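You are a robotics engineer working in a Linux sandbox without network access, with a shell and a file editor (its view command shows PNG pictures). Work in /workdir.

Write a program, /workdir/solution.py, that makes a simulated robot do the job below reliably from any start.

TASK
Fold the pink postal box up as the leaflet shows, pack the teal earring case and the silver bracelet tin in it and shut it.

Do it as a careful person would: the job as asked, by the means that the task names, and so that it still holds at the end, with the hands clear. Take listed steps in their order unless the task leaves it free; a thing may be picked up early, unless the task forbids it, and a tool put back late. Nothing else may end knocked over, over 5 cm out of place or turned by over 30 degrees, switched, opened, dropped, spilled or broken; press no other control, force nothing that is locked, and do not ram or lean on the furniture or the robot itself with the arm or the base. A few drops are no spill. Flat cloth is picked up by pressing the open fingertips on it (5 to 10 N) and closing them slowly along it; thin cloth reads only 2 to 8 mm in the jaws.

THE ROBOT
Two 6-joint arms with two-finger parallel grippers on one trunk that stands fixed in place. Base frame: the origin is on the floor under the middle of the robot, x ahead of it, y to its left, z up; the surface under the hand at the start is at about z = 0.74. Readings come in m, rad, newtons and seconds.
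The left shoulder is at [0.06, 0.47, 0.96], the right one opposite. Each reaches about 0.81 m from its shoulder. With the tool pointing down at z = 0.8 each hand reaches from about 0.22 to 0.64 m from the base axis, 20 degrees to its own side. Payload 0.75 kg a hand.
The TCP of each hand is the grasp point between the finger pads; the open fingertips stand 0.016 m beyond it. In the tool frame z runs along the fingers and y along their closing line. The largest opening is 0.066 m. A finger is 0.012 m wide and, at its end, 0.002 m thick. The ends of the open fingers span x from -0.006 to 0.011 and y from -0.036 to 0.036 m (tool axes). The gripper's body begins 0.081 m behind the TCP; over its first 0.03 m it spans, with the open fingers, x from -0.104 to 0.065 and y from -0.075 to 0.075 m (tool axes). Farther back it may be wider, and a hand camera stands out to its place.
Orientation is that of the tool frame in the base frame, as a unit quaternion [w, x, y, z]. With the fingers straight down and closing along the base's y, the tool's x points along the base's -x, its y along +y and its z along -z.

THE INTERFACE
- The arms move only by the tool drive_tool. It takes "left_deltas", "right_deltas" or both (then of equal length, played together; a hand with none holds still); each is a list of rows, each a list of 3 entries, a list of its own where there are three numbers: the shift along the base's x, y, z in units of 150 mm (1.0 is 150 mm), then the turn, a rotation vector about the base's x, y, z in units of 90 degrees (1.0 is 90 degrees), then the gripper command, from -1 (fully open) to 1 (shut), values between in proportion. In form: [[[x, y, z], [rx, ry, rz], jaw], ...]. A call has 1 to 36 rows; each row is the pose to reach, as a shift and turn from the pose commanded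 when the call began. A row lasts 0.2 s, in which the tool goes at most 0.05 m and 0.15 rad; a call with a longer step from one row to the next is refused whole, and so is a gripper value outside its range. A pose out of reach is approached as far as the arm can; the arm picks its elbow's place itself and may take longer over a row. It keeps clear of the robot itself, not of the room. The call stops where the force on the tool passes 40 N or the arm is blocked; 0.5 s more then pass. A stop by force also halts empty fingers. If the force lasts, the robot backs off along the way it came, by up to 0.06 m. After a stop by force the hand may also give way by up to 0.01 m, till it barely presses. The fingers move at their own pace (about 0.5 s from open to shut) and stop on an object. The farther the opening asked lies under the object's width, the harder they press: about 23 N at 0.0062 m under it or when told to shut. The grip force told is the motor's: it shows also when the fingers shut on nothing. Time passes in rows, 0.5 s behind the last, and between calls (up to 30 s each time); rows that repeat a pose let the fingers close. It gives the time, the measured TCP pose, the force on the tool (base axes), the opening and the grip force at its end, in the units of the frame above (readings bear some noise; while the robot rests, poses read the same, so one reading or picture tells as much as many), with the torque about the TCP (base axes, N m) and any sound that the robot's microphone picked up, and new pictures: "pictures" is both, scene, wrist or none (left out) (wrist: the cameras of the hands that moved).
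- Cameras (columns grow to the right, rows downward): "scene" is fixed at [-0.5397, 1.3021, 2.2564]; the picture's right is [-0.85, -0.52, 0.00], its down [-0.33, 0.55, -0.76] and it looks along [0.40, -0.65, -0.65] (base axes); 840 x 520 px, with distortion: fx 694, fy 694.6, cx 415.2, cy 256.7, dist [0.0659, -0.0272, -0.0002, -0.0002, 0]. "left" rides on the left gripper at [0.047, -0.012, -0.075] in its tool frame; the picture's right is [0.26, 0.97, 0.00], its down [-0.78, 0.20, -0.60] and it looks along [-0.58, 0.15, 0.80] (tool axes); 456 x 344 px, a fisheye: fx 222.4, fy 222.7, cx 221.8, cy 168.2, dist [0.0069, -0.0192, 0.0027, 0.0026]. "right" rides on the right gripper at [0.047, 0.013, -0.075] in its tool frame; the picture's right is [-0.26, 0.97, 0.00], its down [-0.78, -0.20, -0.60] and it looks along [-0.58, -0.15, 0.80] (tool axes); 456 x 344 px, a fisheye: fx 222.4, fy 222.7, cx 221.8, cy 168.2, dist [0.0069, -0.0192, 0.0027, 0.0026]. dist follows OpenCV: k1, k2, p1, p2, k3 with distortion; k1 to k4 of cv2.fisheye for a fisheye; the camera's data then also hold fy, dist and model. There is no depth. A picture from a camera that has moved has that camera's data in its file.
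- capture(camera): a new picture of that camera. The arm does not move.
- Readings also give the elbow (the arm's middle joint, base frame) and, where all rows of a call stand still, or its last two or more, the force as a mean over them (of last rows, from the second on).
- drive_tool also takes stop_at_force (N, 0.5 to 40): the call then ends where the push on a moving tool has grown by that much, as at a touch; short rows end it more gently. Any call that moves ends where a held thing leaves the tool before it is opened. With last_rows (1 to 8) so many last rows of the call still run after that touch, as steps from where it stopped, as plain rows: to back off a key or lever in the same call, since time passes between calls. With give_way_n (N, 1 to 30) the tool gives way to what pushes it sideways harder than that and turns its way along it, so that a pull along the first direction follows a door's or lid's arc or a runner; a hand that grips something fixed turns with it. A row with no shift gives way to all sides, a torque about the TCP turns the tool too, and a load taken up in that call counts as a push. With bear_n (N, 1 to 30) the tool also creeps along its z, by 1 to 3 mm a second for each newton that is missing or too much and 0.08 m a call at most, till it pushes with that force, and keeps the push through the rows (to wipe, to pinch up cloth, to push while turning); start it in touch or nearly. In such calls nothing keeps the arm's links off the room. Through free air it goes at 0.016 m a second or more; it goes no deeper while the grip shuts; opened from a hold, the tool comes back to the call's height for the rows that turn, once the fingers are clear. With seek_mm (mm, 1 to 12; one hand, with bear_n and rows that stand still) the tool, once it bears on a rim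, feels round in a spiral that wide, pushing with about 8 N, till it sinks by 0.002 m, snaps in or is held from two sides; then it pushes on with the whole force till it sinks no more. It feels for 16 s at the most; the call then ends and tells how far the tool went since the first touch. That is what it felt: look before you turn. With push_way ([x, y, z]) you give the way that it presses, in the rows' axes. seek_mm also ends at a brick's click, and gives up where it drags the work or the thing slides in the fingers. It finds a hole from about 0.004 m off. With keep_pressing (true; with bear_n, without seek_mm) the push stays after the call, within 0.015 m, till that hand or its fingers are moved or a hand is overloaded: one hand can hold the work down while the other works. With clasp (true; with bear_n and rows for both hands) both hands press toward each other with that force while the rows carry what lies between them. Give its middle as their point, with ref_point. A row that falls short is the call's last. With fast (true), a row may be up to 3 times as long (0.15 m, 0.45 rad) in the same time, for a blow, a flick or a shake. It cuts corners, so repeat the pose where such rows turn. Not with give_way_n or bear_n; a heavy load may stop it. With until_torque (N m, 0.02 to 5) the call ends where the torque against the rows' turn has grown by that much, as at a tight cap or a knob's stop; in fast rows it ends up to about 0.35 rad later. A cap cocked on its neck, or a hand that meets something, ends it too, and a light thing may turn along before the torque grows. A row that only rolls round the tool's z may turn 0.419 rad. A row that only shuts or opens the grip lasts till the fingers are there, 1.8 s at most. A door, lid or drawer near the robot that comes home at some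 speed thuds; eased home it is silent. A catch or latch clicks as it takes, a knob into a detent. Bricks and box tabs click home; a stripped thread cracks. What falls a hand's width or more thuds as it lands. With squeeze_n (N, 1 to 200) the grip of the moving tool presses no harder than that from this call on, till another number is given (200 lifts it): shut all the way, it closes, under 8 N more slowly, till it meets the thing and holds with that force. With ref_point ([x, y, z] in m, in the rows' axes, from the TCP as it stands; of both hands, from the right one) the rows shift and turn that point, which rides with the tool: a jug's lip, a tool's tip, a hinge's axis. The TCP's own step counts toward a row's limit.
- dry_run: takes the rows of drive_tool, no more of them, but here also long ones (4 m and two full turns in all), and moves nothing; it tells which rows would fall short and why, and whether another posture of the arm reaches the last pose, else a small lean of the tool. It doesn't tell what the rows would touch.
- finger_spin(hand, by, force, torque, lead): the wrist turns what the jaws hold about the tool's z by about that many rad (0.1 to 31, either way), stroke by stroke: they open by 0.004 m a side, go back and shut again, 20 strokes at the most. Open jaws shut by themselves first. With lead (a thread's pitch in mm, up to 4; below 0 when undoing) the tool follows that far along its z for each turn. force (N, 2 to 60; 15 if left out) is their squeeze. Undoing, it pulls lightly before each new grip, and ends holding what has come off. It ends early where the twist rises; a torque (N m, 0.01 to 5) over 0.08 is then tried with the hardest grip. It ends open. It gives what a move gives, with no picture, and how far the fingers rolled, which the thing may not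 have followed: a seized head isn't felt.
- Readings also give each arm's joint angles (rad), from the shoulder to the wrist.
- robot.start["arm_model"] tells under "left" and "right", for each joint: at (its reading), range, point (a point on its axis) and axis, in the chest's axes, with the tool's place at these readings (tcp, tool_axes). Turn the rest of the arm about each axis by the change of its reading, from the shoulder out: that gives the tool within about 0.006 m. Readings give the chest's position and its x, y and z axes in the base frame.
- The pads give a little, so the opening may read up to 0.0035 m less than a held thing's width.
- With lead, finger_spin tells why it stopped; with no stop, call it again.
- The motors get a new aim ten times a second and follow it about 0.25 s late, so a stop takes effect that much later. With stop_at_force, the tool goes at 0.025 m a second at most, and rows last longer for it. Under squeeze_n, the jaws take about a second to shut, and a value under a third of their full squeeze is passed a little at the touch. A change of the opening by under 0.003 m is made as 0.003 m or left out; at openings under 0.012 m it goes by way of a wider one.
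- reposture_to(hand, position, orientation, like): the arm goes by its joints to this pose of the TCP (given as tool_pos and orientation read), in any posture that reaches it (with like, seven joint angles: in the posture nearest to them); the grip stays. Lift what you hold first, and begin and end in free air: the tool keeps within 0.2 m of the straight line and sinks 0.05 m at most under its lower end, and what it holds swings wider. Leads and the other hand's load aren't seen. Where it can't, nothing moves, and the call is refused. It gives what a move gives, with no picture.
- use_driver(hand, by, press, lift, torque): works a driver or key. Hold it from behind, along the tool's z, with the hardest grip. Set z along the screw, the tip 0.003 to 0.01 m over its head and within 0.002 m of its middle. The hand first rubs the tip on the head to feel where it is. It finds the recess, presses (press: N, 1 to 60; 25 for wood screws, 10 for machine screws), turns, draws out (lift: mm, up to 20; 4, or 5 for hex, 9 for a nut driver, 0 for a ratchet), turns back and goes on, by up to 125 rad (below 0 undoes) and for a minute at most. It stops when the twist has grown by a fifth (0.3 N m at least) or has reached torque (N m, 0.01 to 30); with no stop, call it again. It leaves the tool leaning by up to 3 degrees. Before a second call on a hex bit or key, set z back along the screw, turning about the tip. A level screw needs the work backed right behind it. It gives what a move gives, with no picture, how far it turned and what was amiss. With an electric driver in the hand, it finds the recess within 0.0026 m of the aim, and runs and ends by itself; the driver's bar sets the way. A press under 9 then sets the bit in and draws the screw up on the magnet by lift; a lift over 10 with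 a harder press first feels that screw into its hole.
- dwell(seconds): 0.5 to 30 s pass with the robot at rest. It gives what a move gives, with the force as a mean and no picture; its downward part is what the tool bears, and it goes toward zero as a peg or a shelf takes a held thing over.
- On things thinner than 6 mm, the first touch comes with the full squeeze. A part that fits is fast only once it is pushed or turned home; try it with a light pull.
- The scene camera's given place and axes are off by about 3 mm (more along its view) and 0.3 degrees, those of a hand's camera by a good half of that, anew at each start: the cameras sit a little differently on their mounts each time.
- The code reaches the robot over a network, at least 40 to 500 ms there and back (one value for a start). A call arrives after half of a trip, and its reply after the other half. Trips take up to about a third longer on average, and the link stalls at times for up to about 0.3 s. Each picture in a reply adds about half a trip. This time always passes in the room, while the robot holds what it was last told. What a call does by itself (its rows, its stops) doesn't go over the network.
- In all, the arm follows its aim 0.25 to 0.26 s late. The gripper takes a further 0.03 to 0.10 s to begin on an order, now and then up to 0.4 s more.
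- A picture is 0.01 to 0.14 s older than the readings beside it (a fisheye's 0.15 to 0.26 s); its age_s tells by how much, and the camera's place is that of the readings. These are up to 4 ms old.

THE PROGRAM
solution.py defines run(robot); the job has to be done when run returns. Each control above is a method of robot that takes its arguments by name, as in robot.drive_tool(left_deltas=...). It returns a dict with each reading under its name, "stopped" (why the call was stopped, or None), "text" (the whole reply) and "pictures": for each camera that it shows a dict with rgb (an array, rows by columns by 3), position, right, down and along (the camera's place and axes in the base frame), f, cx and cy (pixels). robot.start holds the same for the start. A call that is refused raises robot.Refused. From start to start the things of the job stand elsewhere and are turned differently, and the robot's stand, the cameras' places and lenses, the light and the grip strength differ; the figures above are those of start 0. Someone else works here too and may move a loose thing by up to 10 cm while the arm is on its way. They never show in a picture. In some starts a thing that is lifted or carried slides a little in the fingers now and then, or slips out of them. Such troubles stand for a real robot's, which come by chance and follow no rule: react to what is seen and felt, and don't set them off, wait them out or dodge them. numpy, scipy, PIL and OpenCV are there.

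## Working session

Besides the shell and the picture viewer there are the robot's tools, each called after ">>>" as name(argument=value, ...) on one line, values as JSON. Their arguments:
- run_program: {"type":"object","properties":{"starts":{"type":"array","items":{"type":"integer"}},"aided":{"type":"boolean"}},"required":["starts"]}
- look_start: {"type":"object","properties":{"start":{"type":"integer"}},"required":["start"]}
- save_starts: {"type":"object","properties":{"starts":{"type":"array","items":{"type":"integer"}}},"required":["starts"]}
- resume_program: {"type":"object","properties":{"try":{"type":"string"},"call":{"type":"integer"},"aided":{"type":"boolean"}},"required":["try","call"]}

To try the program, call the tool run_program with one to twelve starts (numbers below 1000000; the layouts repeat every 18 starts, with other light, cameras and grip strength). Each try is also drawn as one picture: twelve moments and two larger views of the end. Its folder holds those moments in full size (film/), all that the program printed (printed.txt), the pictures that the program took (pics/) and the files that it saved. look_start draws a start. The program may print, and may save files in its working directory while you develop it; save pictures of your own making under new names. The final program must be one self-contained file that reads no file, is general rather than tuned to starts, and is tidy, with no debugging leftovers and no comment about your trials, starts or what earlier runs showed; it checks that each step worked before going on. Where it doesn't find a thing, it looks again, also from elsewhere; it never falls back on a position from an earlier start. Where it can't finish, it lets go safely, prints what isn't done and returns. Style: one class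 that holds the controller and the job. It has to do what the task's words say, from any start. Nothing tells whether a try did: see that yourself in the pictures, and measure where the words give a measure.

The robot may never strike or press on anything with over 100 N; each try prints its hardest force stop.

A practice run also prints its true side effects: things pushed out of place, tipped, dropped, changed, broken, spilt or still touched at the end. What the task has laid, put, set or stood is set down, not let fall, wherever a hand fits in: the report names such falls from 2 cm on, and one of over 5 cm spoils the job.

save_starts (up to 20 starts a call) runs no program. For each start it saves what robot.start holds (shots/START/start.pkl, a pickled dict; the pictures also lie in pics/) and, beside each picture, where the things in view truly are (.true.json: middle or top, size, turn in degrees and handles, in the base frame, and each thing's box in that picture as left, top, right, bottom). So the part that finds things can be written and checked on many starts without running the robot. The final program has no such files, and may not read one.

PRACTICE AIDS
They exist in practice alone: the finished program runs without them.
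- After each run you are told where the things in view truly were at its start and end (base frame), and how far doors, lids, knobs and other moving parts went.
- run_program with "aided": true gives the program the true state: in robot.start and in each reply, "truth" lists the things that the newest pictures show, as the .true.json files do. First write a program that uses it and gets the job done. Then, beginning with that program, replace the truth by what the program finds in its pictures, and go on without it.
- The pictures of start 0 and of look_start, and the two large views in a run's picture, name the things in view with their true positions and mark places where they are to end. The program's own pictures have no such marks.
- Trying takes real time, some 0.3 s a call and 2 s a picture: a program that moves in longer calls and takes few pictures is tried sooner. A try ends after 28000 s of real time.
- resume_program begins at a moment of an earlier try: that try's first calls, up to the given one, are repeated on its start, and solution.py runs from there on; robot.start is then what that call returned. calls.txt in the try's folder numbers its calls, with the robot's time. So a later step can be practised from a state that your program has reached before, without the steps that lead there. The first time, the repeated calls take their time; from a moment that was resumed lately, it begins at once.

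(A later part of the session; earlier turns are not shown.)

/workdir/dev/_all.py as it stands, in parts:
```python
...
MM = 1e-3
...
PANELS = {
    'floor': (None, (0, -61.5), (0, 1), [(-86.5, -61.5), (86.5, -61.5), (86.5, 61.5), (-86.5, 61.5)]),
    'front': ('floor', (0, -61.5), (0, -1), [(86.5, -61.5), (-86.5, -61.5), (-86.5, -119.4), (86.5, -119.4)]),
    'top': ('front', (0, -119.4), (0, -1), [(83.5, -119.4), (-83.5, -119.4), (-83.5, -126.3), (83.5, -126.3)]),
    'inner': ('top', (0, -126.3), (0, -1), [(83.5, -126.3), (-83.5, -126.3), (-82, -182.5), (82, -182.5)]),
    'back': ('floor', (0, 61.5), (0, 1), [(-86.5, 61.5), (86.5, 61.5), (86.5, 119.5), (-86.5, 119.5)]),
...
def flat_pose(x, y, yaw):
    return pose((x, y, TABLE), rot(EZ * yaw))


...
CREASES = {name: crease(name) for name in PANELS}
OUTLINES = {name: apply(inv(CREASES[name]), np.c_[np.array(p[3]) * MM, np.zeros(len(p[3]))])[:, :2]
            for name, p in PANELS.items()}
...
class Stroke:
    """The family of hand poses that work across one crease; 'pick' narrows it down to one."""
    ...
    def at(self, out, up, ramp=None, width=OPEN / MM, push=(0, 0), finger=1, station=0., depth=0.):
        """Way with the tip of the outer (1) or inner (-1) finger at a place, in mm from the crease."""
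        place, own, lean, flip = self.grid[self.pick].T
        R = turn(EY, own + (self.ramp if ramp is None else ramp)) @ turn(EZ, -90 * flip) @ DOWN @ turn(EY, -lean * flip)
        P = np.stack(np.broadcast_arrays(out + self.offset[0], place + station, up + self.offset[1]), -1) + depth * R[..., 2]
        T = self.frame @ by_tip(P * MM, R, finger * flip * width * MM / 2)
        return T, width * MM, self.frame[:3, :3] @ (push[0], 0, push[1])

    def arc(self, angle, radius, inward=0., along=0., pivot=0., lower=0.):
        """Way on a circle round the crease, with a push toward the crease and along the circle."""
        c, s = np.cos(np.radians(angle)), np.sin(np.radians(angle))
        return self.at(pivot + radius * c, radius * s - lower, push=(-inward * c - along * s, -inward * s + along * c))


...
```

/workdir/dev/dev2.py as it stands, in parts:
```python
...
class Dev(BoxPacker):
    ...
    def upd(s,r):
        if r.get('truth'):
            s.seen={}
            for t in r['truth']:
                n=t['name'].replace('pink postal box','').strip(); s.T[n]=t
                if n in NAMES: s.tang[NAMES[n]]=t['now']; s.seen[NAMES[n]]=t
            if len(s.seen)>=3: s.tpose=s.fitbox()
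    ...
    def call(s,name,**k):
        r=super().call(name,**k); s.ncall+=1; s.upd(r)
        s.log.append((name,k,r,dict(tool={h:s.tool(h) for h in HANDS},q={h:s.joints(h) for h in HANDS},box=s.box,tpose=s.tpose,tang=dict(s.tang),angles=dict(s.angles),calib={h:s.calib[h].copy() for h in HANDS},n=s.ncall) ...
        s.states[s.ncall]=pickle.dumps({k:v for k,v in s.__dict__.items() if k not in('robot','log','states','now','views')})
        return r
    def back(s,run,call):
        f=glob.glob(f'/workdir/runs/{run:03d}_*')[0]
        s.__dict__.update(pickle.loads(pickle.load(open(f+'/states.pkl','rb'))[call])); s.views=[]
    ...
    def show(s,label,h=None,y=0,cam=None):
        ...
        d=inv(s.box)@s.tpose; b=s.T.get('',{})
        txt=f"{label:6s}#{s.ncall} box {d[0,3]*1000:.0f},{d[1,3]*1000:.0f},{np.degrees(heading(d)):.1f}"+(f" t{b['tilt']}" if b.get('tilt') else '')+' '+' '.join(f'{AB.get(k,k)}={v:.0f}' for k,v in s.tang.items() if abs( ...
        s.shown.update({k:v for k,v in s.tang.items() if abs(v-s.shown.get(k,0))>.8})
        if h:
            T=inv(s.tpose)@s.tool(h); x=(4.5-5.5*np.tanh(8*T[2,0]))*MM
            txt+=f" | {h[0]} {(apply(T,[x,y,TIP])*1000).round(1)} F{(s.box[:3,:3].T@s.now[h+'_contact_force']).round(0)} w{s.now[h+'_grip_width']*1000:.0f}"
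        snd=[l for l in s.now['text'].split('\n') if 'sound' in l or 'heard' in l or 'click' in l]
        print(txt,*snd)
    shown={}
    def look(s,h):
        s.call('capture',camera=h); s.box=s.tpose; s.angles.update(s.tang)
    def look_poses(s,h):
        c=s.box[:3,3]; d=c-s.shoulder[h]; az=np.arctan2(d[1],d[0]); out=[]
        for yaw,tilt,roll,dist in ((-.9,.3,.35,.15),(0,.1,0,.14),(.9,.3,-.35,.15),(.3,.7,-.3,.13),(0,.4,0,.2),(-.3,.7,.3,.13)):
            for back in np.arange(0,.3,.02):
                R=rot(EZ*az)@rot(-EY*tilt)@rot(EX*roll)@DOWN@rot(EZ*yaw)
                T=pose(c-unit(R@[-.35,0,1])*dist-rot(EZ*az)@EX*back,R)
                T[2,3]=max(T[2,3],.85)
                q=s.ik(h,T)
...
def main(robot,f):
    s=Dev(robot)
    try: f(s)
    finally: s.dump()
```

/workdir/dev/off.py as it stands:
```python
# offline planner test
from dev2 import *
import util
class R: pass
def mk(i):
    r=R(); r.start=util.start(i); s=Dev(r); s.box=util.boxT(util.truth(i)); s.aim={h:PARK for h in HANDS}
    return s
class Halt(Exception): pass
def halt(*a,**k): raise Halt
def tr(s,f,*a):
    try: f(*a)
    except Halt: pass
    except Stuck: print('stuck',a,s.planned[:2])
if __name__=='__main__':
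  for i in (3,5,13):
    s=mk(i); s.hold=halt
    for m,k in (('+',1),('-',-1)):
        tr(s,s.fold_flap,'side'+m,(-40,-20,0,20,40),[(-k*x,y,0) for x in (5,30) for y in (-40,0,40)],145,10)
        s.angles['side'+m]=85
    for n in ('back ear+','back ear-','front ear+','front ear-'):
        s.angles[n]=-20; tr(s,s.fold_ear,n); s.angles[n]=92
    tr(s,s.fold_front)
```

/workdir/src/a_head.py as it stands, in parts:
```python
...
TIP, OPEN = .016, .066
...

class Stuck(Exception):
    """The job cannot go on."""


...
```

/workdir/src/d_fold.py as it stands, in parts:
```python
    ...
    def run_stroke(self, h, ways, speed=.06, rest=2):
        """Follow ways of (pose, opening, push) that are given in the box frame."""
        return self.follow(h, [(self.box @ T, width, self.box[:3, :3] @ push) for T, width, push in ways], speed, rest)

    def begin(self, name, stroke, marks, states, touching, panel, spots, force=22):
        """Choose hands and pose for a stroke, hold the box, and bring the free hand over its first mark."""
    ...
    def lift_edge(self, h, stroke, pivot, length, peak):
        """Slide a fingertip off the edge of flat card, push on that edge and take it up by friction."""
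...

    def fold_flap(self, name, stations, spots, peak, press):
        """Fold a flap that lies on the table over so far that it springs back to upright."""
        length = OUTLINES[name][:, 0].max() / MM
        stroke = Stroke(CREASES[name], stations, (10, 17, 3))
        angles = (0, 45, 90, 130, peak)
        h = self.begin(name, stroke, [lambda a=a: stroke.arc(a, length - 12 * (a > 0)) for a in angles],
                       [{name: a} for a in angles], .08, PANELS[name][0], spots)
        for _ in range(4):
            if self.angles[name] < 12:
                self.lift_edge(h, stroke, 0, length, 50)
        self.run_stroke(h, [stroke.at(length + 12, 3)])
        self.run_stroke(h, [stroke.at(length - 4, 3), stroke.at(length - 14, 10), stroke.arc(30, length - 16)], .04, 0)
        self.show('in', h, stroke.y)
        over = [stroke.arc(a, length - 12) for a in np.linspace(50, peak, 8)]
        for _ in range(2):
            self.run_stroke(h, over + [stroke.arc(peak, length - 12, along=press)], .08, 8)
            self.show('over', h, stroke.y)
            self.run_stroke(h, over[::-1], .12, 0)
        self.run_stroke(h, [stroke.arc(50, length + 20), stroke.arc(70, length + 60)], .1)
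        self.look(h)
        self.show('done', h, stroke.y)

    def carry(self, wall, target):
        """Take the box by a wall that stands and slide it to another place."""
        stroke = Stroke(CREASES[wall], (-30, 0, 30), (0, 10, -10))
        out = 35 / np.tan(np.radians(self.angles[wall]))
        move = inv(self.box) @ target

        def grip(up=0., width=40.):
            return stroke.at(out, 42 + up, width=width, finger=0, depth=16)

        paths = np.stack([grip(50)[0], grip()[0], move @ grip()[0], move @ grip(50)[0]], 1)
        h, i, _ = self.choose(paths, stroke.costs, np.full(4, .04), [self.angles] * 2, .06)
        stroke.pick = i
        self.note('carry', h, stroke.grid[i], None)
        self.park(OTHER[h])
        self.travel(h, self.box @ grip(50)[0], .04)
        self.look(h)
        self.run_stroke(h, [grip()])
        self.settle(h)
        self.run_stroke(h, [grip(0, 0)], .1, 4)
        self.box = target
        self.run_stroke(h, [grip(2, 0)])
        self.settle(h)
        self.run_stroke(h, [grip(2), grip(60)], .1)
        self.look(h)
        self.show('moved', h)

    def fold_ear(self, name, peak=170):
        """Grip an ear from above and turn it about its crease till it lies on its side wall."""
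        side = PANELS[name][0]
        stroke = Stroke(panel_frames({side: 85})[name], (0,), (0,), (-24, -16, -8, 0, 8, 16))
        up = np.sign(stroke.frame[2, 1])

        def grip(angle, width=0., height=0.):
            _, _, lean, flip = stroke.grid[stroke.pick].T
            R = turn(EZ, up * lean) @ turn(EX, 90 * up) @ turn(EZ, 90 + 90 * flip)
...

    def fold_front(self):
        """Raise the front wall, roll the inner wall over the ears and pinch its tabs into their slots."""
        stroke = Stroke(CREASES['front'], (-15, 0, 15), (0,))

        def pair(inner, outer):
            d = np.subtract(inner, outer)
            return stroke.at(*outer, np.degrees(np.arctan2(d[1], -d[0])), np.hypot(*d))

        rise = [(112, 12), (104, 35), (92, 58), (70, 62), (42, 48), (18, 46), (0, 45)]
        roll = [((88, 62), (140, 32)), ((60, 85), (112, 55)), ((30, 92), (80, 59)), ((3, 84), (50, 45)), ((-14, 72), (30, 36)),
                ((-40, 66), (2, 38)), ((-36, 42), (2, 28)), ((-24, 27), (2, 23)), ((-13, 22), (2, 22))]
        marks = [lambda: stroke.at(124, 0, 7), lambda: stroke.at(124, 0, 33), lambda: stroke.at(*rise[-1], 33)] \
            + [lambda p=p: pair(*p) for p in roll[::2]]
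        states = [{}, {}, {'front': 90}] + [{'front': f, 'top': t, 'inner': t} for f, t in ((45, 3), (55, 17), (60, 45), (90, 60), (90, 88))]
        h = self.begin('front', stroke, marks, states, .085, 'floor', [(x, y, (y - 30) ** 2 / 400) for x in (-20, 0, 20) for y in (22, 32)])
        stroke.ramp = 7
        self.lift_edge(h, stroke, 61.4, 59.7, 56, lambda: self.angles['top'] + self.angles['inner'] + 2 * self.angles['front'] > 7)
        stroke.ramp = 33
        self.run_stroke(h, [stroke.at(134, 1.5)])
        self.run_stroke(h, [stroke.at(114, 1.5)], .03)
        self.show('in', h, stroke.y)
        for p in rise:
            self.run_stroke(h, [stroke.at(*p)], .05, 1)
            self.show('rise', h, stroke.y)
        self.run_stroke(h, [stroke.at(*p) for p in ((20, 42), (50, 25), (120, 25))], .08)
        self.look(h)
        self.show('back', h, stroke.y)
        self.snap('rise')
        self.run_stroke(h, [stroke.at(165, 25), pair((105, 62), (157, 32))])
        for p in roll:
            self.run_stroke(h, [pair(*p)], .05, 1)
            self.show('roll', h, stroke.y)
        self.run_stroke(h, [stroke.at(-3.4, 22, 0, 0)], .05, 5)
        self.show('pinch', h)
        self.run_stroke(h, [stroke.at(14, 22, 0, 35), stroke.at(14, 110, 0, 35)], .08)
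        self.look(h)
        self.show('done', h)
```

```bash
cd /workdir
python - <<'E'
p='src/d_fold.py'; t=open(p).read()
t=t.replace("def fold_ear(self, name, peak=170)","def fold_ear(self, name, peak=162)")
a=t.index("    def fold_flap"); b=t.index("    def carry")
t=t[:a]+'''    def fold_flap(self, names, stations, spots, peak, press):
        """Fold a flap that lies on the table over so far that it springs back to upright."""
        frame = CREASES[names[0]].copy()
        frame[:3, 3] = np.mean([CREASES[name][:3, 3] for name in names], 0)
        length = (OUTLINES[names[-1]][:, 0].max() + np.linalg.norm((CREASES[names[-1]] - frame)[:3, 3])) / MM
        stroke = Stroke(frame, stations, (10, 17, 3))
        angles = (0, 45, 90, (90 + peak) / 2, peak)
        h = self.begin(names[0], stroke, [lambda a=a: stroke.arc(a, length - 12 * (a > 0)) for a in angles],
                       [{name: a / len(names) for name in names} for a in angles], .08, PANELS[names[0]][0], spots)
        for _ in range(4):
            if sum(self.angles[name] for name in names) < 10:
                self.lift_edge(h, stroke, 0, length, 50 + 10 * (len(names) - 1))
        self.run_stroke(h, [stroke.at(length + 12, 3)])
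        self.run_stroke(h, [stroke.at(length - 4, 3), stroke.at(length - 14, 10), stroke.arc(30, length - 16)], .04, 0)
        self.show('in', h, stroke.y)
        over = [stroke.arc(a, length - 12) for a in np.linspace(50, peak, 8)]
        for _ in range(2 if press else 1):
            self.run_stroke(h, over + [stroke.arc(peak, length - 12, along=press)], .08, 8)
            self.show('over', h, stroke.y)
            self.run_stroke(h, over[::-1], .12, 0)
        self.run_stroke(h, [stroke.arc(50, length + 20), stroke.arc(70, length + 60)], .1)
        self.look(h)
        self.show('done', h, stroke.y)

'''+t[b:]
a=t.index("    def fold_front")
t=t[:a]+'''    def fold_front(self):
        """Raise the front wall, roll the inner wall over the ears and pinch its tabs into their slots."""
        stroke = Stroke(CREASES['front'], (-15, 0, 15), (0,))

        def astride(front, radius, ramp, width):
            c, s = np.cos(np.radians(front)), np.sin(np.radians(front))
            return stroke.at(radius * c + 2 * s, radius * s - 2 * c, ramp, width)

        rise = [(80, 2), (56, 2), (42, 12), (28, 28), (12, 38), (-1, 42)]
        roll = [(36, 95, 50, 46), (42, 52, 48, 46), (60, 48, 38, 46), (78, 46, 26, 46), (90, 45, 14, 46), (90, 32, 4, 46), (90, 22, 0, 38), (90, 20, 0, 20)]
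        marks = [lambda: stroke.at(*rise[0], 42, 0), lambda: stroke.at(*rise[-1], 42, 0)] + [lambda p=p: astride(*p) for p in roll[1::2]]
        states = [{}, {'front': 90}] + [{'front': f, 'top': t, 'inner': t} for f, t in ((50, 40), (78, 48), (90, 60), (90, 85))]
        h = self.begin('front', stroke, marks, states, .085, 'floor', [(x, y, (y - 25) ** 2 / 400) for x in (-20, 0, 20) for y in (15, 25, 35)])
        self.run_stroke(h, [stroke.at(*rise[0], 42, 0)])
        for p in rise[1:]:
            self.run_stroke(h, [stroke.at(*p, 42, 0)], .05, 1)
            self.show('rise', h)
        self.run_stroke(h, [stroke.at(*p, 42, 0) for p in ((20, 34), (45, 24), (80, 40))], .08)
        self.look(h)
        self.show('back', h)
        for p in roll:
            self.run_stroke(h, [astride(*p)], .05, 1)
            self.show('roll', h, stroke.y)
        self.run_stroke(h, [stroke.at(-3.4, 20, 0, 0)], .05, 5)
        print(self.now['text'])
        self.show('pinch', h)
        self.run_stroke(h, [stroke.at(14, 20, 0, 35), stroke.at(14, 110, 0, 35)], .08)
        self.look(h)
        self.show('done', h)

'''
open(p,'w').write(t)
E
cat > solution.py <<'E'
import sys; sys.path.insert(0,'/workdir/dev')
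from dev2 import *
def job(s):
    s.back(29,231)
    s.fold_flap(('top','inner'),(-15,0,15),[(x,y,0) for x in (-15,0,15) for y in (-76,-84)],110,0)
    s.fold_front()
def run(robot): main(robot,job)
E
cat > dev/t2.py <<'E'
from off import *
s=mk(3); s.back(29,231); s.hold=halt
for x,y in ((.378,.039),(.38,0),(.38,-.05)):
    s.box=flat_pose(x,y,np.radians(177)); print(x,y)
    tr(s,s.fold_flap,('top','inner'),(-15,0,15),[(x,y,0) for x in (-15,0,15) for y in (-76,-84)],110,0)
    tr(s,s.fold_front)
E
cd dev; python t2.py
```

```text
0.378 0.039
stuck (('top', 'inner'), (-15, 0, 15), [(-15, -76, 0), (-15, -84, 0), (0, -76, 0), (0, -84, 0), (15, -76, 0), (15, -84, 0)], 110, 0) (np.float64(25.7755816630363), 'left')
PLAN front left [15.  0.  0.  1.] cost 3.8 hold [-4. 34.] z[ 0.1 -0.7 -0.7]
0.38 0
PLAN top left [15. 17.  0.  1.] cost 14.0 hold [ -7. -79.] z[ 0.2 -0.8 -0.6]
PLAN front left [0. 0. 0. 1.] cost 2.6 hold [-8. 33.] z[-0.2 -0.8 -0.6]
0.38 -0.05
PLAN top left [-15.  10. -15.  -1.] cost 15.5 hold [ 15. -88.] z[-0.7 -0.  -0.7]
PLAN front left [15.  0.  0.  1.] cost 2.6 hold [ 0. 34.] z[ 0.  -0.7 -0.7]
```

```bash
cd /workdir; python - <<'E'
p='src/d_fold.py'; t=open(p).read()
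t=t.replace("def fold_flap(self, names, stations, spots, peak, press)","def fold_flap(self, names, stations, panel, spots, peak, press)")
t=t.replace(".08, PANELS[names[0]][0], spots)",".08, panel, spots)")
open(p,'w').write(t)
E
cat > solution.py <<'E'
import sys; sys.path.insert(0,'/workdir/dev')
from dev2 import *
def job(s):
    s.back(29,231)
    s.fold_flap(('top','inner'),(-15,0,15),'floor',[(x, y, (y - 25) ** 2 / 400) for x in (-20, 0, 20) for y in (15, 25, 35)],100,0)
    s.fold_front()
def run(robot): main(robot,job)
E
```

```text
(no output)
```

>>> resume_program(try="029_start3", call=231, aided=true)

```text
start 3: the program ran to its end; ended at 567 s after 76 calls; force stops 0; side effects: post box is still touched; picture: runs/030_start3/film.png
truly, at the start (base frame, m): pink postal box middle [0.387, 0.05, 0.741], turned 160.0 degrees; teal earring case middle [0.391, -0.354, 0.757], turned 170.0 degrees; pink postal box inside top [0.387, 0.048, 0.743], turned 160.0 degrees; silver bracelet tin middle [0.366, -0.441, 0.757], turned 164.0 degrees; pink postal box back wall middle [0.356, -0.035, 0.741], turned to -0.0 degrees (shut 90.0, open 0.0); grey order pad middle [0.378, -0.398, 0.744], turned 164.0 degrees; pink postal box right side middle [0.279, 0.09, 0.741], turned to -0.0 degrees (shut 90.0, open 0.0); pink postal box right back ear middle [0.248, 0.008, 0.741], turned to 0.0 degrees (shut 90.0, open 0.0); pink postal box front wall middle [0.419, 0.135, 0.741], turned to -0.0 degrees (shut 90.0, open 0.0); pink postal box left side middle [0.496, 0.01, 0.741], turned to -0.0 degrees (shut 90.0, open 0.0); pink postal box lid flap middle [0.298, -0.191, 0.741], turned to -0.0 degrees (shut 90.0, open 0.0); pink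 postal box lid middle [0.326, -0.115, 0.741], turned to -0.0 degrees (shut 90.0, open 0.0); pink postal box right front ear middle [0.309, 0.172, 0.741], turned to -0.0 degrees (shut 90.0, open 0.0); pink postal box left back ear middle [0.465, -0.072, 0.741], turned to 0.0 degrees (shut 90.0, open 0.0); pink postal box wall top middle [0.43, 0.165, 0.741], turned to -0.0 degrees (shut 90.0, open 0.0); pink postal box left lid wing middle [0.421, -0.154, 0.741], turned to 0.0 degrees (shut 90.0, open 0.0)
truly, at the end (base frame, m): pink postal box middle [0.377, 0.037, 0.741], turned 175.0 degrees; pink postal box inside top [0.377, 0.036, 0.743], turned 175.0 degrees; pink postal box back wall middle [0.37, -0.053, 0.741], turned to 0.1 degrees (shut 90.0, open 0.0); pink postal box right back ear middle [0.31, -0.016, 0.775], turned to 89.7 degrees (shut 90.0, open 0.0); pink postal box left back ear middle [0.434, -0.027, 0.775], turned to 87.2 degrees (shut 90.0, open 0.0); pink postal box right side middle [0.286, 0.044, 0.77], turned to 80.0 degrees (shut 90.0, open 0.0); pink postal box right front ear middle [0.32, 0.1, 0.775], turned to 91.0 degrees (shut 90.0, open 0.0); pink postal box left side middle [0.468, 0.03, 0.77], turned to 81.1 degrees (shut 90.0, open 0.0); pink postal box left front ear middle [0.444, 0.091, 0.775], turned to 89.7 degrees (shut 90.0, open 0.0); pink postal box front wall middle [0.384, 0.128, 0.742], turned to -0.0 degrees (shut 90.0, open 0.0); pink postal box lid middle [0.363, -0.138, 0.742], turned to -0.1 degrees (shut 90.0, open 0.0); pink postal box wall top middle [0.387, 0.16, 0.743], turned to 17.9 degrees (shut 90.0, open 0.0); pink postal box inner wall middle [0.389, 0.19, 0.754], turned to 3.4 degrees (shut 90.0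, open 0.0); pink postal box right lid wing middle [0.261, -0.133, 0.742], turned to 0.1 degrees (shut 90.0, open 0.0); pink postal box lid flap middle [0.357, -0.219, 0.742], turned to -0.0 degrees (shut 90.0, open 0.0); leaflet middle [0.683, -0.132, 0.873], turned -91.0 degrees
truly, parts that move: pink postal box back wall turns from 90 (shut) to 0 (open) degrees: -0 at the start, -0.6 to 0.1 on the way, 0.1 at the end; pink postal box right side turns from 90 (shut) to 0 (open) degrees: -0 at the start, -0 to 89.7 on the way, 80 at the end; pink postal box right back ear turns from 90 (shut) to 0 (open) degrees: 0 at the start, -0.7 to 152.7 on the way, 89.7 at the end; pink postal box front wall turns from 90 (shut) to 0 (open) degrees: -0 at the start, -0.1 to 8.5 on the way, -0 at the end; pink postal box left side turns from 90 (shut) to 0 (open) degrees: -0 at the start, -0 to 85 on the way, 81.1 at the end; pink postal box lid flap turns from 90 (shut) to 0 (open) degrees: -0 at the start, -0 to -0 on the way, -0 at the end; pink postal box lid turns from 90 (shut) to 0 (open) degrees: -0 at the start, -0.1 to 0.2 on the way, -0.1 at the end; pink postal box right front ear turns from 90 (shut) to 0 (open) degrees: -0 at the start, -0.7 to 154.7 on the way, 91 at the end
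l [ -13.  -181.    -1.1] F[ 2. -5.  1.] w66
lift  #252 box -0,1,-0.2 front=1 top=29 inner=19 | l [ -14.4 -162.7   45.1] F[  4. -10.   1.] w66
free  #255 box 0,0,-0.0 front=0 top=8 inner=3 | l [ -12.2 -201.    28.5] F[ 1. -0. -1.] w66
in    #258 box -0,0,-0.2 top=18 inner=10 | l [ -15.8 -174.5   19.8] F[ 3. -9. -4.] w66
over  #260 box -0,0,-0.2 front=8 top=63 inner=17 | l [ -19.3 -122.2   49.1] F[-1. -3.  1.] w66
done  #264 box 0,0,-0.0 front=0 top=32 inner=6 | l [ -15.1 -164.2  114.9] F[-2.  0. -1.] w66
PLAN front left [15.  0.  0.  1.] cost 4.3 hold [21. 29.] z[ 0.2 -0.8 -0.6]
rise  #275 box -0,0,0.0 top=18 inner=3 | l [  15.2 -119.4    3.1] F[ 6. -2.  4.] w0
rise  #277 box -0,0,0.0  | l [  15.3 -103.1   13.7] F[ 0. -1. -4.] w0
rise  #279 box 0,0,0.0  | l [ 15.4 -89.6  30.5] F[ 1. -1. -6.] w0
rise  #281 box 0,0,0.0  | l [ 15.5 -74.9  39.4] F[ 1. -1. -4.] w0
rise  #283 box 0,0,0.0  | l [ 15.2 -60.3  44.6] F[ 5. -3.  4.] w0
back  #286 box 0,0,0.0  | l [  18.2 -141.3   41.5] F[1. 0. 0.] w0
roll  #288 box 0,-0,0.0  | l [  19.  -146.1   47.8] F[-4.  1. -5.] w46
roll  #290 box 0,-0,0.0  | l [  15.1 -109.    27.5] F[ 6. -4.  3.] w46
roll  #292 box 0,-0,0.0  | l [ 14.2 -95.9  37.4] F[ 0. -1. -5.] w46
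roll  #294 box -0,0,0.0  | l [ 15.3 -81.2  42.1] F[ 6. -5.  2.] w46
roll  #296 box 0,-0,0.0  | l [ 15.2 -72.5  45.2] F[ 6. -6.  2.] w46
roll  #298 box 0,-0,0.0  | l [ 14.8 -72.4  33.8] F[ 5. -7.  1.] w46
roll  #300 box 0,-0,0.0  | l [ 15.1 -77.4  24.6] F[ 5. -6.  1.] w38
roll  #302 box 0,-0,0.0  | l [ 15.8 -86.8  21.2] F[-7.  8. -4.] w20
t: 563.6
left_tool_pos: [0.3679, 0.0874, 0.7784]
left_orientation: [0.022, 0.053, 0.998, -0.015]
left_contact_force: [1.7, -2.9, -1.6]
left_torque: [0.11, 0.04, 0.04]
left_grip_width: 0.0
left_gripper_force: 23.9
left_joint angles: [0.899, 0.693, 0.0, 1.501, -0.016, 0.899, 0.801]
left_elbow: [0.2079, 0.2839, 1.1529]
right_tool_pos: [0.3582, -0.0055, 0.7553]
right_orientation: [-0.295, 0.685, -0.585, -0.32]
right_contact_force: [-0.4, -0.7, 23.9]
right_torque: [0.31, 0.11, -0.02]
right_grip_width: 0.0
right_gripper_force: 25.3
right_joint angles: [0.773, 0.829, 0.0, 1.663, 1.576, 0.67, -2.299]
right_elbow: [0.2472, -0.287, 1.1189]
left joints allow a turn about the tool's z of: [3.84, -2.269]
chest position: [-0.0004, -0.0001, 0.96]
chest axes: [[1.0, 0.0, 0.0003], [0.0, 1.0, 0.0], [-0.0003, 0.0, 1.0]]
pinch #304 box 0,-0,0.0  | l [ 16.4 -55.7  20.8] F[-2.  3. -2.] w0
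done  #307 box 0,0,0.0  | l [ 15.8 -56.3 111.6] F[-2.  3. -0.] w35
```

```bash
cd /workdir; sed -i "s/rise = \[(80, 2), (56, 2)/rise = [(132, 3), (70, 3), (56, 3)/; s/        print(self.now\['text'\])/        self.hear()/" src/d_fold.py
python - <<'E'
p='/workdir/dev/dev2.py'; t=open(p).read()
t=t.replace("    shown={}\n","    shown={}\n    def hear(s): pass\n")
t=t.replace("s.upd(r)\n        s.log","s.upd(r)\n        for l in r.get('text','').split('\\n'):\n            if l and not l.startswith(('left_','right_','chest','t:','left joints','right joints')) and name!='capture': print('   >>',s.ncall,l[:150])\n        s.log")
open(p,'w').write(t)
E
cat > solution.py <<'E'
import sys; sys.path.insert(0,'/workdir/dev')
from dev2 import *
def job(s):
    s.back(30,264)
    s.fold_front()
def run(robot): main(robot,job)
E
```

```text
(no output)
```

>>> resume_program(try="030_start3", call=264, aided=true)

```text
start 3: the program ran to its end; ended at 570 s after 45 calls; force stops 1, the hardest at 40 N; side effects: post box is still touched; post box left back ear is still touched; picture: runs/031_start3/film.png
truly, at the start (base frame, m): pink postal box middle [0.387, 0.05, 0.741], turned 160.0 degrees; teal earring case middle [0.391, -0.354, 0.757], turned 170.0 degrees; pink postal box inside top [0.387, 0.048, 0.743], turned 160.0 degrees; silver bracelet tin middle [0.366, -0.441, 0.757], turned 164.0 degrees; pink postal box back wall middle [0.356, -0.035, 0.741], turned to -0.0 degrees (shut 90.0, open 0.0); grey order pad middle [0.378, -0.398, 0.744], turned 164.0 degrees; pink postal box right side middle [0.279, 0.09, 0.741], turned to -0.0 degrees (shut 90.0, open 0.0); pink postal box right back ear middle [0.248, 0.008, 0.741],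 turned to 0.0 degrees (shut 90.0, open 0.0); pink postal box front wall middle [0.419, 0.135, 0.741], turned to -0.0 degrees (shut 90.0, open 0.0); pink postal box left side middle [0.496, 0.01, 0.741], turned to -0.0 degrees (shut 90.0, open 0.0); pink postal box lid flap middle [0.298, -0.191, 0.741], turned to -0.0 degrees (shut 90.0, open 0.0); pink postal box lid middle [0.326, -0.115, 0.741], turned to -0.0 degrees (shut 90.0, open 0.0); pink postal box right front ear middle [0.309, 0.172, 0.741], turned to -0.0 degrees (shut 90.0, open 0.0); pink postal box left back ear middle [0.465, -0.072, 0.741], turned to 0.0 degrees (shut 90.0, open 0.0); pink postal box wall top middle [0.43, 0.165, 0.741], turned to -0.0 degrees (shut 90.0, open 0.0); pink postal box left lid wing middle [0.421, -0.154, 0.741], turned to 0.0 degrees (shut 90.0, open 0.0)
truly, at the end (base frame, m): pink postal box middle [0.381, 0.009, 0.741], turned 171.0 degrees; pink postal box inside top [0.38, 0.008, 0.743], turned 171.0 degrees; pink postal box inner wall middle [0.394, 0.1, 0.822], turned to 11.5 degrees (shut 90.0, open 0.0); pink postal box right back ear middle [0.31, -0.039, 0.775], turned to 89.9 degrees (shut 90.0, open 0.0); pink postal box back wall middle [0.367, -0.081, 0.741], turned to -0.0 degrees (shut 90.0, open 0.0); pink postal box right side middle [0.29, 0.023, 0.77], turned to 80.2 degrees (shut 90.0, open 0.0); pink postal box left back ear middle [0.432, -0.056, 0.774], turned to 92.8 degrees (shut 90.0, open 0.0); pink postal box right front ear middle [0.327, 0.075, 0.775], turned to 91.2 degrees (shut 90.0, open 0.0); pink postal box wall top middle [0.395, 0.105, 0.791], turned to 37.6 degrees (shut 90.0, open 0.0); pink postal box front wall middle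 [0.392, 0.088, 0.765], turned to 52.0 degrees (shut 90.0, open 0.0); pink postal box left side middle [0.469, -0.004, 0.77], turned to 83.2 degrees (shut 90.0, open 0.0); pink postal box left front ear middle [0.449, 0.058, 0.774], turned to 89.8 degrees (shut 90.0, open 0.0); pink postal box lid middle [0.354, -0.165, 0.742], turned to 0.0 degrees (shut 90.0, open 0.0); pink postal box right lid wing middle [0.252, -0.153, 0.742], turned to 0.1 degrees (shut 90.0, open 0.0); pink postal box left lid wing middle [0.456, -0.183, 0.742], turned to 0.4 degrees (shut 90.0, open 0.0); pink postal box lid flap middle [0.342, -0.245, 0.742], turned to -0.0 degrees (shut 90.0, open 0.0)
truly, parts that move: pink postal box back wall turns from 90 (shut) to 0 (open) degrees: -0 at the start, -0.1 to 0.3 on the way, -0 at the end; pink postal box right side turns from 90 (shut) to 0 (open) degrees: -0 at the start, -0 to 83.7 on the way, 80.2 at the end; pink postal box right back ear turns from 90 (shut) to 0 (open) degrees: 0 at the start, 0 to 90.6 on the way, 89.9 at the end; pink postal box front wall turns from 90 (shut) to 0 (open) degrees: -0 at the start, -0 to 93.6 on the way, 52 at the end; pink postal box left side turns from 90 (shut) to 0 (open) degrees: -0 at the start, -0 to 84 on the way, 83.2 at the end; pink postal box lid flap turns from 90 (shut) to 0 (open) degrees: -0 at the start, -0 to -0 on the way, -0 at the end; pink postal box lid turns from 90 (shut) to 0 (open) degrees: -0 at the start, -0.3 to -0 on the way, 0 at the end; pink postal box right front ear turns from 90 (shut) to 0 (open) degrees: -0 at the start, -0 to 113.9 on the way, 91.2 at the end
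PLAN front left [15.  0.  0.  1.] cost 4.3 hold [21. 29.] z[ 0.2 -0.8 -0.6]
rise  #275 box -0,0,-0.0 s+=80 eB+=90 front=4 s-=81 eF+=91 eB-=87 top=46 inner=10 eF-=90 | l [  15.6 -134.7    3.1] F[ 5. -5.  4.] w0
rise  #277 box -0,-0,-0.0 front=6 top=54 inner=12 | l [  13.4 -120.9    2.2] F[ 5. -5.  3.] w0
rise  #279 box -1,1,-0.6 front=12 inner=8 | l [  13.4 -118.5    8.3] F[  2. -10.  -4.] w0
rise  #281 box -2,5,-2.1 front=31 top=43 inner=6 | l [  13.1 -110.6   26.9] F[  3. -12.  -1.] w0
rise  #283 box -3,9,-3.4 front=58 top=32 | l [ 13.6 -90.5  41.3] F[-1. -6. -2.] w0
rise  #285 box -3,9,-3.4 front=74 | l [ 16.8 -74.8  44.2] F[ 5. -7.  3.] w0
back  #288 box 0,0,-0.0 front=35 | l [  29.5 -149.    40.4] F[-1.  1. -2.] w0
roll  #290 box -0,-0,-0.0 front=46 top=32 | l [  16.  -146.    46.6] F[ 6. -1.  3.] w46
roll  #292 box 0,0,-0.0 front=72 top=44 inner=8 | l [  13.3 -109.2   28.4] F[ 7. -5.  6.] w46
roll  #294 box 0,0,-0.0 front=87 top=42 | l [ 13.  -96.7  36.7] F[ 1. -2. -4.] w46
roll  #296 box 0,0,0.0 front=93 eF+=109 top=56 inner=10 eF-=114 | l [ 11.2 -87.8  43.4] F[ 7. -9.  5.] w45
roll  #298 box -2,4,-1.2 s+=81 eF+=111 top=57 inner=17 eF-=115 | l [ 11.4 -88.6  52.9] F[ 13. -18.  17.] w44
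   >> 299 stops so far: 1, the hardest at 40 N
   >> 299 stopped in row 3 (left hand): the force on the tool passed its limit at 40 N (the readings are from after the stop); the commanded pose is now the mea
STOP stopped in row 3 (left hand): the force on the tool passed its limit at 40 N (the readings are from after the stop); the commanded pose is now the measured one []
roll  #300 box -5,10,-2.1 s+=81 eF+=114 top=60 inner=16 eF-=113 | l [ 13.5 -90.2  60.7] F[-5.  3.  4.] w45
   >> 301 stops so far: 1, the hardest at 40 N
roll  #302 box -8,16,-2.7 eB+=91 s-=82 eF+=109 eB-=94 top=55 inner=27 eF-=109 | l [ 14.1 -85.4  60.9] F[ 12. -14.  27.] w37
   >> 303 stops so far: 1, the hardest at 40 N
roll  #304 box -8,16,-2.8 s+=83 front=88 s-=83 eF+=104 top=61 inner=28 eF-=104 | l [ 15.  -81.4  59.7] F[-6.  8. 16.] w21
   >> 305 stops so far: 1, the hardest at 40 N
pinch #306 box -8,16,-2.7 front=78 s-=84 eF+=89 eB-=93 top=72 inner=21 eF-=88 | l [ 13.6 -58.   62.5] F[ 4. -4. 21.] w0
   >> 307 stops so far: 1, the hardest at 40 N
done  #309 box 0,0,0.0 s+=80 front=52 eF+=91 top=38 inner=12 eF-=90 | l [ 15.4 -75.9 120.3] F[ 3. -3. -2.] w35
```

```bash
cd /workdir/dev; python viz.py 31 x 277 279 281 285 290 292 294 296 298 0,-70,55,2
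```

```text
(no output)
```

View /workdir/pics/viz.png

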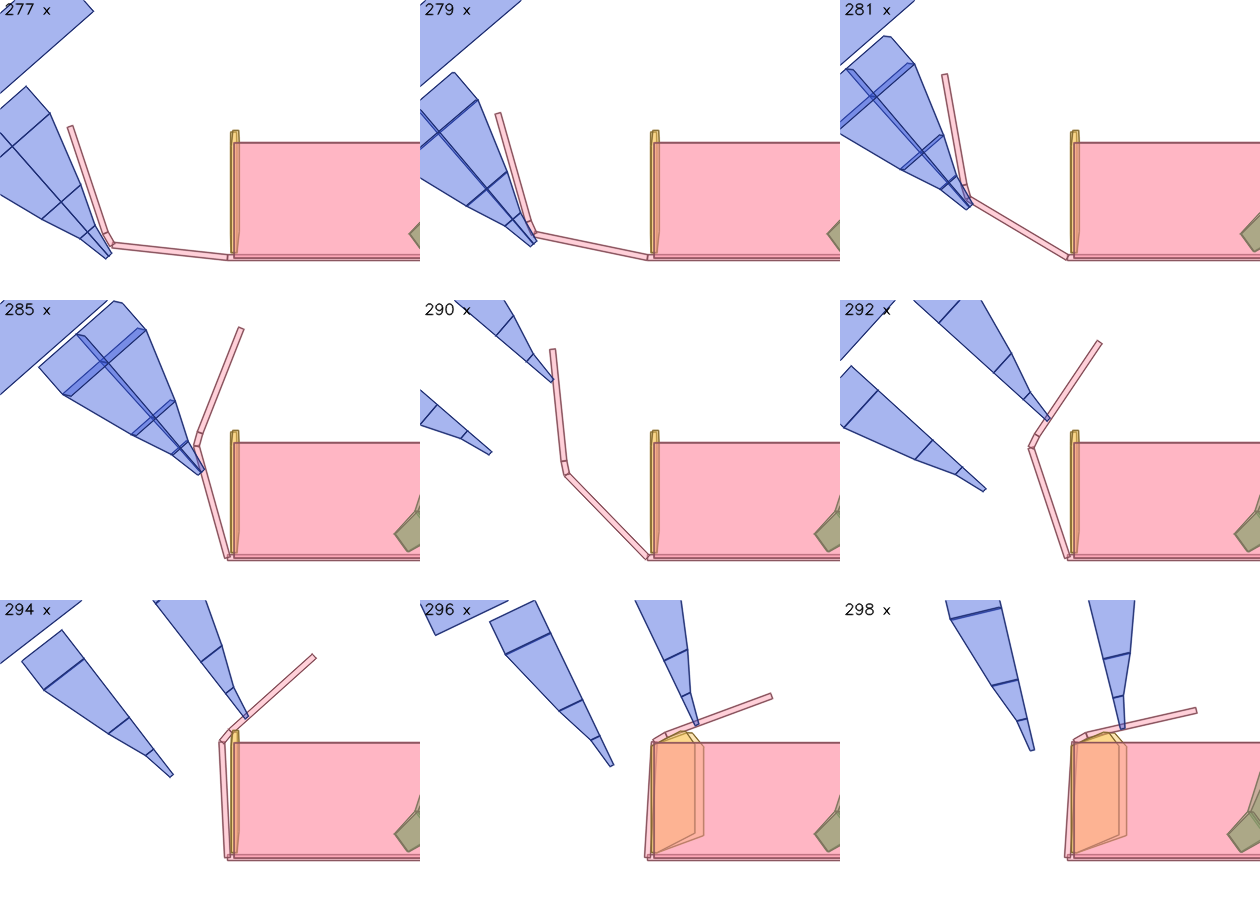

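```bash
cd /workdir
python - <<'E'
p='src/d_fold.py'; t=open(p).read()
a=t.index("        rise = [(132"); b=t.index("        self.look(h)\n        self.show('back'")
t=t[:a]+'''        rise = [(52, 4), (42, 12), (28, 28), (12, 38), (-3, 42)]
        roll = [(42, 95, 50, 40), (48, 52, 46, 40), (66, 50, 38, 42), (82, 48, 28, 44), (90, 46, 20, 46), (90, 36, 8, 46), (90, 24, 0, 38), (90, 20, 0, 20)]
        marks = [lambda: stroke.at(90, 3, 45, 0), lambda: stroke.at(*rise[-1], 45, 0)] + [lambda p=p: astride(*p) for p in roll[1::2]]
        states = [{}, {'front': 90}] + [{'front': f, 'top': t, 'inner': t} for f, t in ((50, 45), (82, 48), (90, 60), (90, 85))]
        h = self.begin('front', stroke, marks, states, .085, 'floor', [(x, y, (y - 25) ** 2 / 400) for x in (-20, 0, 20) for y in (15, 25, 35)])
        self.run_stroke(h, [stroke.at(80, 3, 45, 0)])
        self.run_stroke(h, [stroke.at(60, 3, 45, 0, (-3, 0))], .04, 1)
        self.show('notch', h)
        self.run_stroke(h, [stroke.at(60 * np.cos(a), 60 * np.sin(a), 45, 0, (-3, 0)) for a in np.radians([8, 18, 28, 38])], .05, 1)
        self.show('notch', h)
        self.run_stroke(h, [stroke.at(66, 40, 45, 0), stroke.at(76, 20, 45, 0), stroke.at(76, 4, 45, 0)])
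        self.show('out', h)
        for p in rise:
            self.run_stroke(h, [stroke.at(*p, 45, 0)], .05, 1)
            self.show('rise', h)
        self.run_stroke(h, [stroke.at(*p, 45, 0) for p in ((20, 34), (45, 24), (80, 40))], .08)
'''+t[b:]
open(p,'w').write(t)
E
cat > solution.py <<'E'
import sys; sys.path.insert(0,'/workdir/dev')
from dev2 import *
def job(s):
    s.back(30,264)
    s.fold_flap(('top','inner'),(-8,0,8),'floor',[(x, y, (y - 25) ** 2 / 400) for x in (-20, 0, 20) for y in (15, 25, 35)],165,6)
    s.fold_front()
def run(robot): main(robot,job)
E
```

```text
(no output)
```

>>> resume_program(try="030_start3", call=264, aided=true)

```text
start 3: the program ran to its end; ended at 620 s after 71 calls; force stops 0; side effects: post box is still touched; picture: runs/032_start3/film.png
truly, at the start (base frame, m): pink postal box middle [0.387, 0.05, 0.741], turned 160.0 degrees; teal earring case middle [0.391, -0.354, 0.757], turned 170.0 degrees; pink postal box inside top [0.387, 0.048, 0.743], turned 160.0 degrees; silver bracelet tin middle [0.366, -0.441, 0.757], turned 164.0 degrees; pink postal box back wall middle [0.356, -0.035, 0.741], turned to -0.0 degrees (shut 90.0, open 0.0); grey order pad middle [0.378, -0.398, 0.744], turned 164.0 degrees; pink postal box right side middle [0.279, 0.09, 0.741], turned to -0.0 degrees (shut 90.0, open 0.0); pink postal box right back ear middle [0.248, 0.008, 0.741], turned to 0.0 degrees (shut 90.0, open 0.0); pink postal box front wall middle [0.419, 0.135, 0.741], turned to -0.0 degrees (shut 90.0, open 0.0); pink postal box left side middle [0.496, 0.01, 0.741], turned to -0.0 degrees (shut 90.0, open 0.0); pink postal box lid flap middle [0.298, -0.191, 0.741], turned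 to -0.0 degrees (shut 90.0, open 0.0); pink postal box lid middle [0.326, -0.115, 0.741], turned to -0.0 degrees (shut 90.0, open 0.0); pink postal box right front ear middle [0.309, 0.172, 0.741], turned to -0.0 degrees (shut 90.0, open 0.0); pink postal box left back ear middle [0.465, -0.072, 0.741], turned to 0.0 degrees (shut 90.0, open 0.0); pink postal box wall top middle [0.43, 0.165, 0.741], turned to -0.0 degrees (shut 90.0, open 0.0); pink postal box left lid wing middle [0.421, -0.154, 0.741], turned to 0.0 degrees (shut 90.0, open 0.0)
truly, at the end (base frame, m): pink postal box middle [0.379, 0.038, 0.741], turned 175.0 degrees; pink postal box inside top [0.379, 0.037, 0.743], turned 175.0 degrees; pink postal box back wall middle [0.372, -0.052, 0.741], turned to 0.1 degrees (shut 90.0, open 0.0); pink postal box right back ear middle [0.311, -0.015, 0.775], turned to 89.6 degrees (shut 90.0, open 0.0); pink postal box left back ear middle [0.436, -0.026, 0.775], turned to 87.1 degrees (shut 90.0, open 0.0); pink postal box right side middle [0.287, 0.046, 0.77], turned to 79.3 degrees (shut 90.0, open 0.0); pink postal box left side middle [0.47, 0.031, 0.77], turned to 80.1 degrees (shut 90.0, open 0.0); pink postal box right front ear middle [0.321, 0.101, 0.775], turned to 91.1 degrees (shut 90.0, open 0.0); pink postal box inner wall middle [0.388, 0.156, 0.777], turned to 6.3 degrees (shut 90.0, open 0.0); pink postal box left front ear middle [0.446, 0.092, 0.775], turned to 89.7 degrees (shut 90.0, open 0.0); pink postal box front wall middle [0.386, 0.129, 0.741], turned to -0.0 degrees (shut 90.0, open 0.0); pink postal box lid middle [0.365, -0.137, 0.742], turned to -0.1 degrees (shut 90.0, open 0.0); pink postal box wall top middle [0.388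, 0.158, 0.745], turned to 88.3 degrees (shut 90.0, open 0.0); pink postal box right lid wing middle [0.262, -0.132, 0.742], turned to 0.1 degrees (shut 90.0, open 0.0); pink postal box lid flap middle [0.358, -0.218, 0.742], turned to -0.0 degrees (shut 90.0, open 0.0); leaflet middle [0.683, -0.132, 0.873], turned -91.0 degrees
truly, parts that move: pink postal box back wall turns from 90 (shut) to 0 (open) degrees: -0 at the start, -0 to 0.1 on the way, 0.1 at the end; pink postal box right side turns from 90 (shut) to 0 (open) degrees: -0 at the start, -0 to 80 on the way, 79.3 at the end; pink postal box right back ear turns from 90 (shut) to 0 (open) degrees: 0 at the start, 0 to 89.7 on the way, 89.6 at the end; pink postal box front wall turns from 90 (shut) to 0 (open) degrees: -0 at the start, -0.2 to 3.9 on the way, -0 at the end; pink postal box left side turns from 90 (shut) to 0 (open) degrees: -0 at the start, -0 to 81.1 on the way, 80.1 at the end; pink postal box lid flap turns from 90 (shut) to 0 (open) degrees: -0 at the start, -0 to -0 on the way, -0 at the end; pink postal box lid turns from 90 (shut) to 0 (open) degrees: -0 at the start, -0.1 to -0 on the way, -0.1 at the end; pink postal box right front ear turns from 90 (shut) to 0 (open) degrees: -0 at the start, -0 to 99.1 on the way, 91.1 at the end
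PLAN top left [ 0. 17.  0.  1.] cost 1.3 hold [ 0. 34.] z[ 0.1 -0.5 -0.8]
in    #276 box 0,0,0.0 s+=80 eB+=90 front=2 s-=81 eF+=91 eB-=87 top=32 inner=6 eF-=90 | l [  -0.4 -162.1   24.1] F[ 1. -2. -5.] w66
over  #278 box 0,0,-0.0 front=-0 eF+=98 top=151 inner=14 eF-=98 | l [ -1.3 -77.8  13.4] F[-3.  1.  2.] w66
over  #281 box -0,0,-0.0 eF+=99 top=156 inner=12 eF-=99 | l [  0.5 -76.3  12.5] F[-2.  1.  2.] w66
done  #285 box 0,0,0.0 s-=80 eF+=91 top=90 inner=6 eF-=90 | l [   0.5 -164.6  115.6] F[-2.  2. -0.] w66
PLAN front left [15.  0.  0.  1.] cost 2.6 hold [ 8. 31.] z[ 0.1 -0.7 -0.7]
notch #297 box 0,0,0.0  | l [  18.2 -120.5    4.3] F[ 6. -5.  4.] w0
notch #299 box -0,0,0.0 front=2 top=104 | l [  17.3 -105.7   39.7] F[ 1. -1. -4.] w0
out   #301 box 0,0,0.0 top=90 | l [  16.4 -137.6    5. ] F[-4.  1. -3.] w0
rise  #303 box 0,0,0.0 front=0 top=91 | l [  14.8 -120.2    2.9] F[ 6. -7.  4.] w0
rise  #305 box 0,0,-0.0 front=3 top=116 | l [  11.  -116.1    9.8] F[ 3. -8. -5.] w0
rise  #307 box -0,1,-0.0 top=125 inner=8 | l [ 13.1 -94.4  29.3] F[ 0. -4. -5.] w0
rise  #309 box -0,1,0.0 top=131 | l [ 14.6 -75.9  38.8] F[ 1. -3. -4.] w0
rise  #311 box -0,1,0.0 front=0 top=118 inner=7 | l [ 16.  -59.   43.5] F[ 6. -4.  4.] w0
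back  #314 box 0,0,-0.0 top=47 inner=2 | l [  17.5 -142.1   42.3] F[2. 0. 1.] w0
roll  #316 box -0,-0,-0.0 top=70 inner=3 | l [  14.9 -141.9   54.3] F[ 0. -1. -5.] w40
roll  #318 box 0,-0,0.0 top=107 inner=8 | l [ 15.1 -91.3  44.8] F[ 4.  2. 14.] w38
roll  #320 box 0,0,0.0 top=110 | l [ 14.8 -89.2  44.7] F[ 1. -0. -1.] w42
roll  #322 box 0,0,0.0 top=88 inner=6 | l [ 15.8 -79.9  43.8] F[ 5. -5.  1.] w45
roll  #324 box 0,0,0.1  | l [ 15.1 -71.9  44.9] F[ 4. -4.  2.] w45
roll  #326 box 0,0,0.0  | l [ 15.2 -72.3  37.7] F[ 6. -8.  1.] w45
roll  #328 box 0,0,0.0  | l [ 14.8 -76.7  27.9] F[ 7. -8.  2.] w38
roll  #330 box 0,0,0.0  | l [ 15.7 -86.5  22.2] F[-6.  8. -4.] w20
pinch #332 box 0,0,0.0  | l [ 15.6 -57.6  21.5] F[-2.  2. -1.] w0
done  #335 box 0,0,0.0  | l [ 13.7 -56.3 111.8] F[-4.  4. -1.] w35
```

```bash
cd /workdir
python - <<'E'
p='src/d_fold.py'; t=open(p).read()
a=t.index("    def fold_front")
t=t[:a]+'''    def raise_front(self):
        """Grip the standing inner wall and pull the front wall up by it."""
        stroke = Stroke(CREASES['front'], (-15, 0, 15), (0, 8, -8))

        def grip(front, width=0., up=0.):
            return stroke.at(58 * np.cos(np.radians(front)) + 2, 58 * np.sin(np.radians(front)) + 55 + up,
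                             width=width, finger=0, depth=16)

        h = self.begin('front', stroke, [lambda: grip(0, OPEN / MM), lambda: grip(45), lambda: grip(88)],
                       [{'front': a, 'top': 90 - a, 'inner': 0} for a in (0, 45, 88)], .06, 'floor', FLOOR_BACK)
        self.run_stroke(h, [grip(0, OPEN / MM)], .1)
        self.run_stroke(h, [grip(0)], .1, 4)
        self.show('grip', h)
        self.run_stroke(h, [grip(a) for a in np.linspace(0, 90, 9)], .06, 4)
        self.show('up', h)
        self.run_stroke(h, [grip(75), grip(60), grip(50)], .08, 0)
        self.run_stroke(h, [grip(50, 20), grip(50, 20, 40)], .1)
        self.look(h)
        self.show('done', h)

    def lock_front(self):
        """Push the front wall upright, roll the inner wall over the ears and pinch its tabs into their slots."""
        stroke = Stroke(CREASES['front'], (-15, 0, 15), (0,))

        def astride(front, radius, ramp, width):
            c, s = np.cos(np.radians(front)), np.sin(np.radians(front))
            return stroke.at(radius * c + 2 * s, radius * s - 2 * c, ramp, width)

        roll = [(40, 95, 50, 40), (48, 52, 46, 40), (66, 51, 40, 42), (82, 50, 32, 44), (90, 48, 24, 46), (90, 45, 12, 46), (90, 36, 4, 46), (90, 24, 0, 38), (90, 20, 0, 20)]
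        marks = [lambda p=p: astride(*p) for p in roll[::2]]
        states = [{'front': f, 'top': t, 'inner': i} for f, t, i in ((50, 70, 6), (66, 75, 6), (90, 80, 6), (90, 90, 30), (90, 90, 85))]
        h = self.begin('lock', stroke, marks, states, .085, 'floor', FLOOR_BACK)
        for p in roll:
            self.run_stroke(h, [astride(*p)], .05, 1)
            self.show('roll', h, stroke.y)
        self.run_stroke(h, [stroke.at(-3.4, 20, 0, 0)], .05, 5)
        self.show('pinch', h)
        self.run_stroke(h, [stroke.at(14, 20, 0, 35), stroke.at(14, 110, 0, 35)], .08)
        self.look(h)
        self.show('done', h)

'''
open(p,'w').write(t)
p='src/a_head.py'; t=open(p).read()
t=t.replace("\n\nclass Stuck","FLOOR_BACK = [(x, y, (y - 25) ** 2 / 400) for x in (-20, 0, 20) for y in (15, 25, 35)]\n\n\nclass Stuck")
open(p,'w').write(t)
E
cat > solution.py <<'E'
import sys; sys.path.insert(0,'/workdir/dev')
from dev2 import *
def job(s):
    s.back(32,285)
    s.raise_front(); s.lock_front()
def run(robot): main(robot,job)
E
```

```text
(no output)
```

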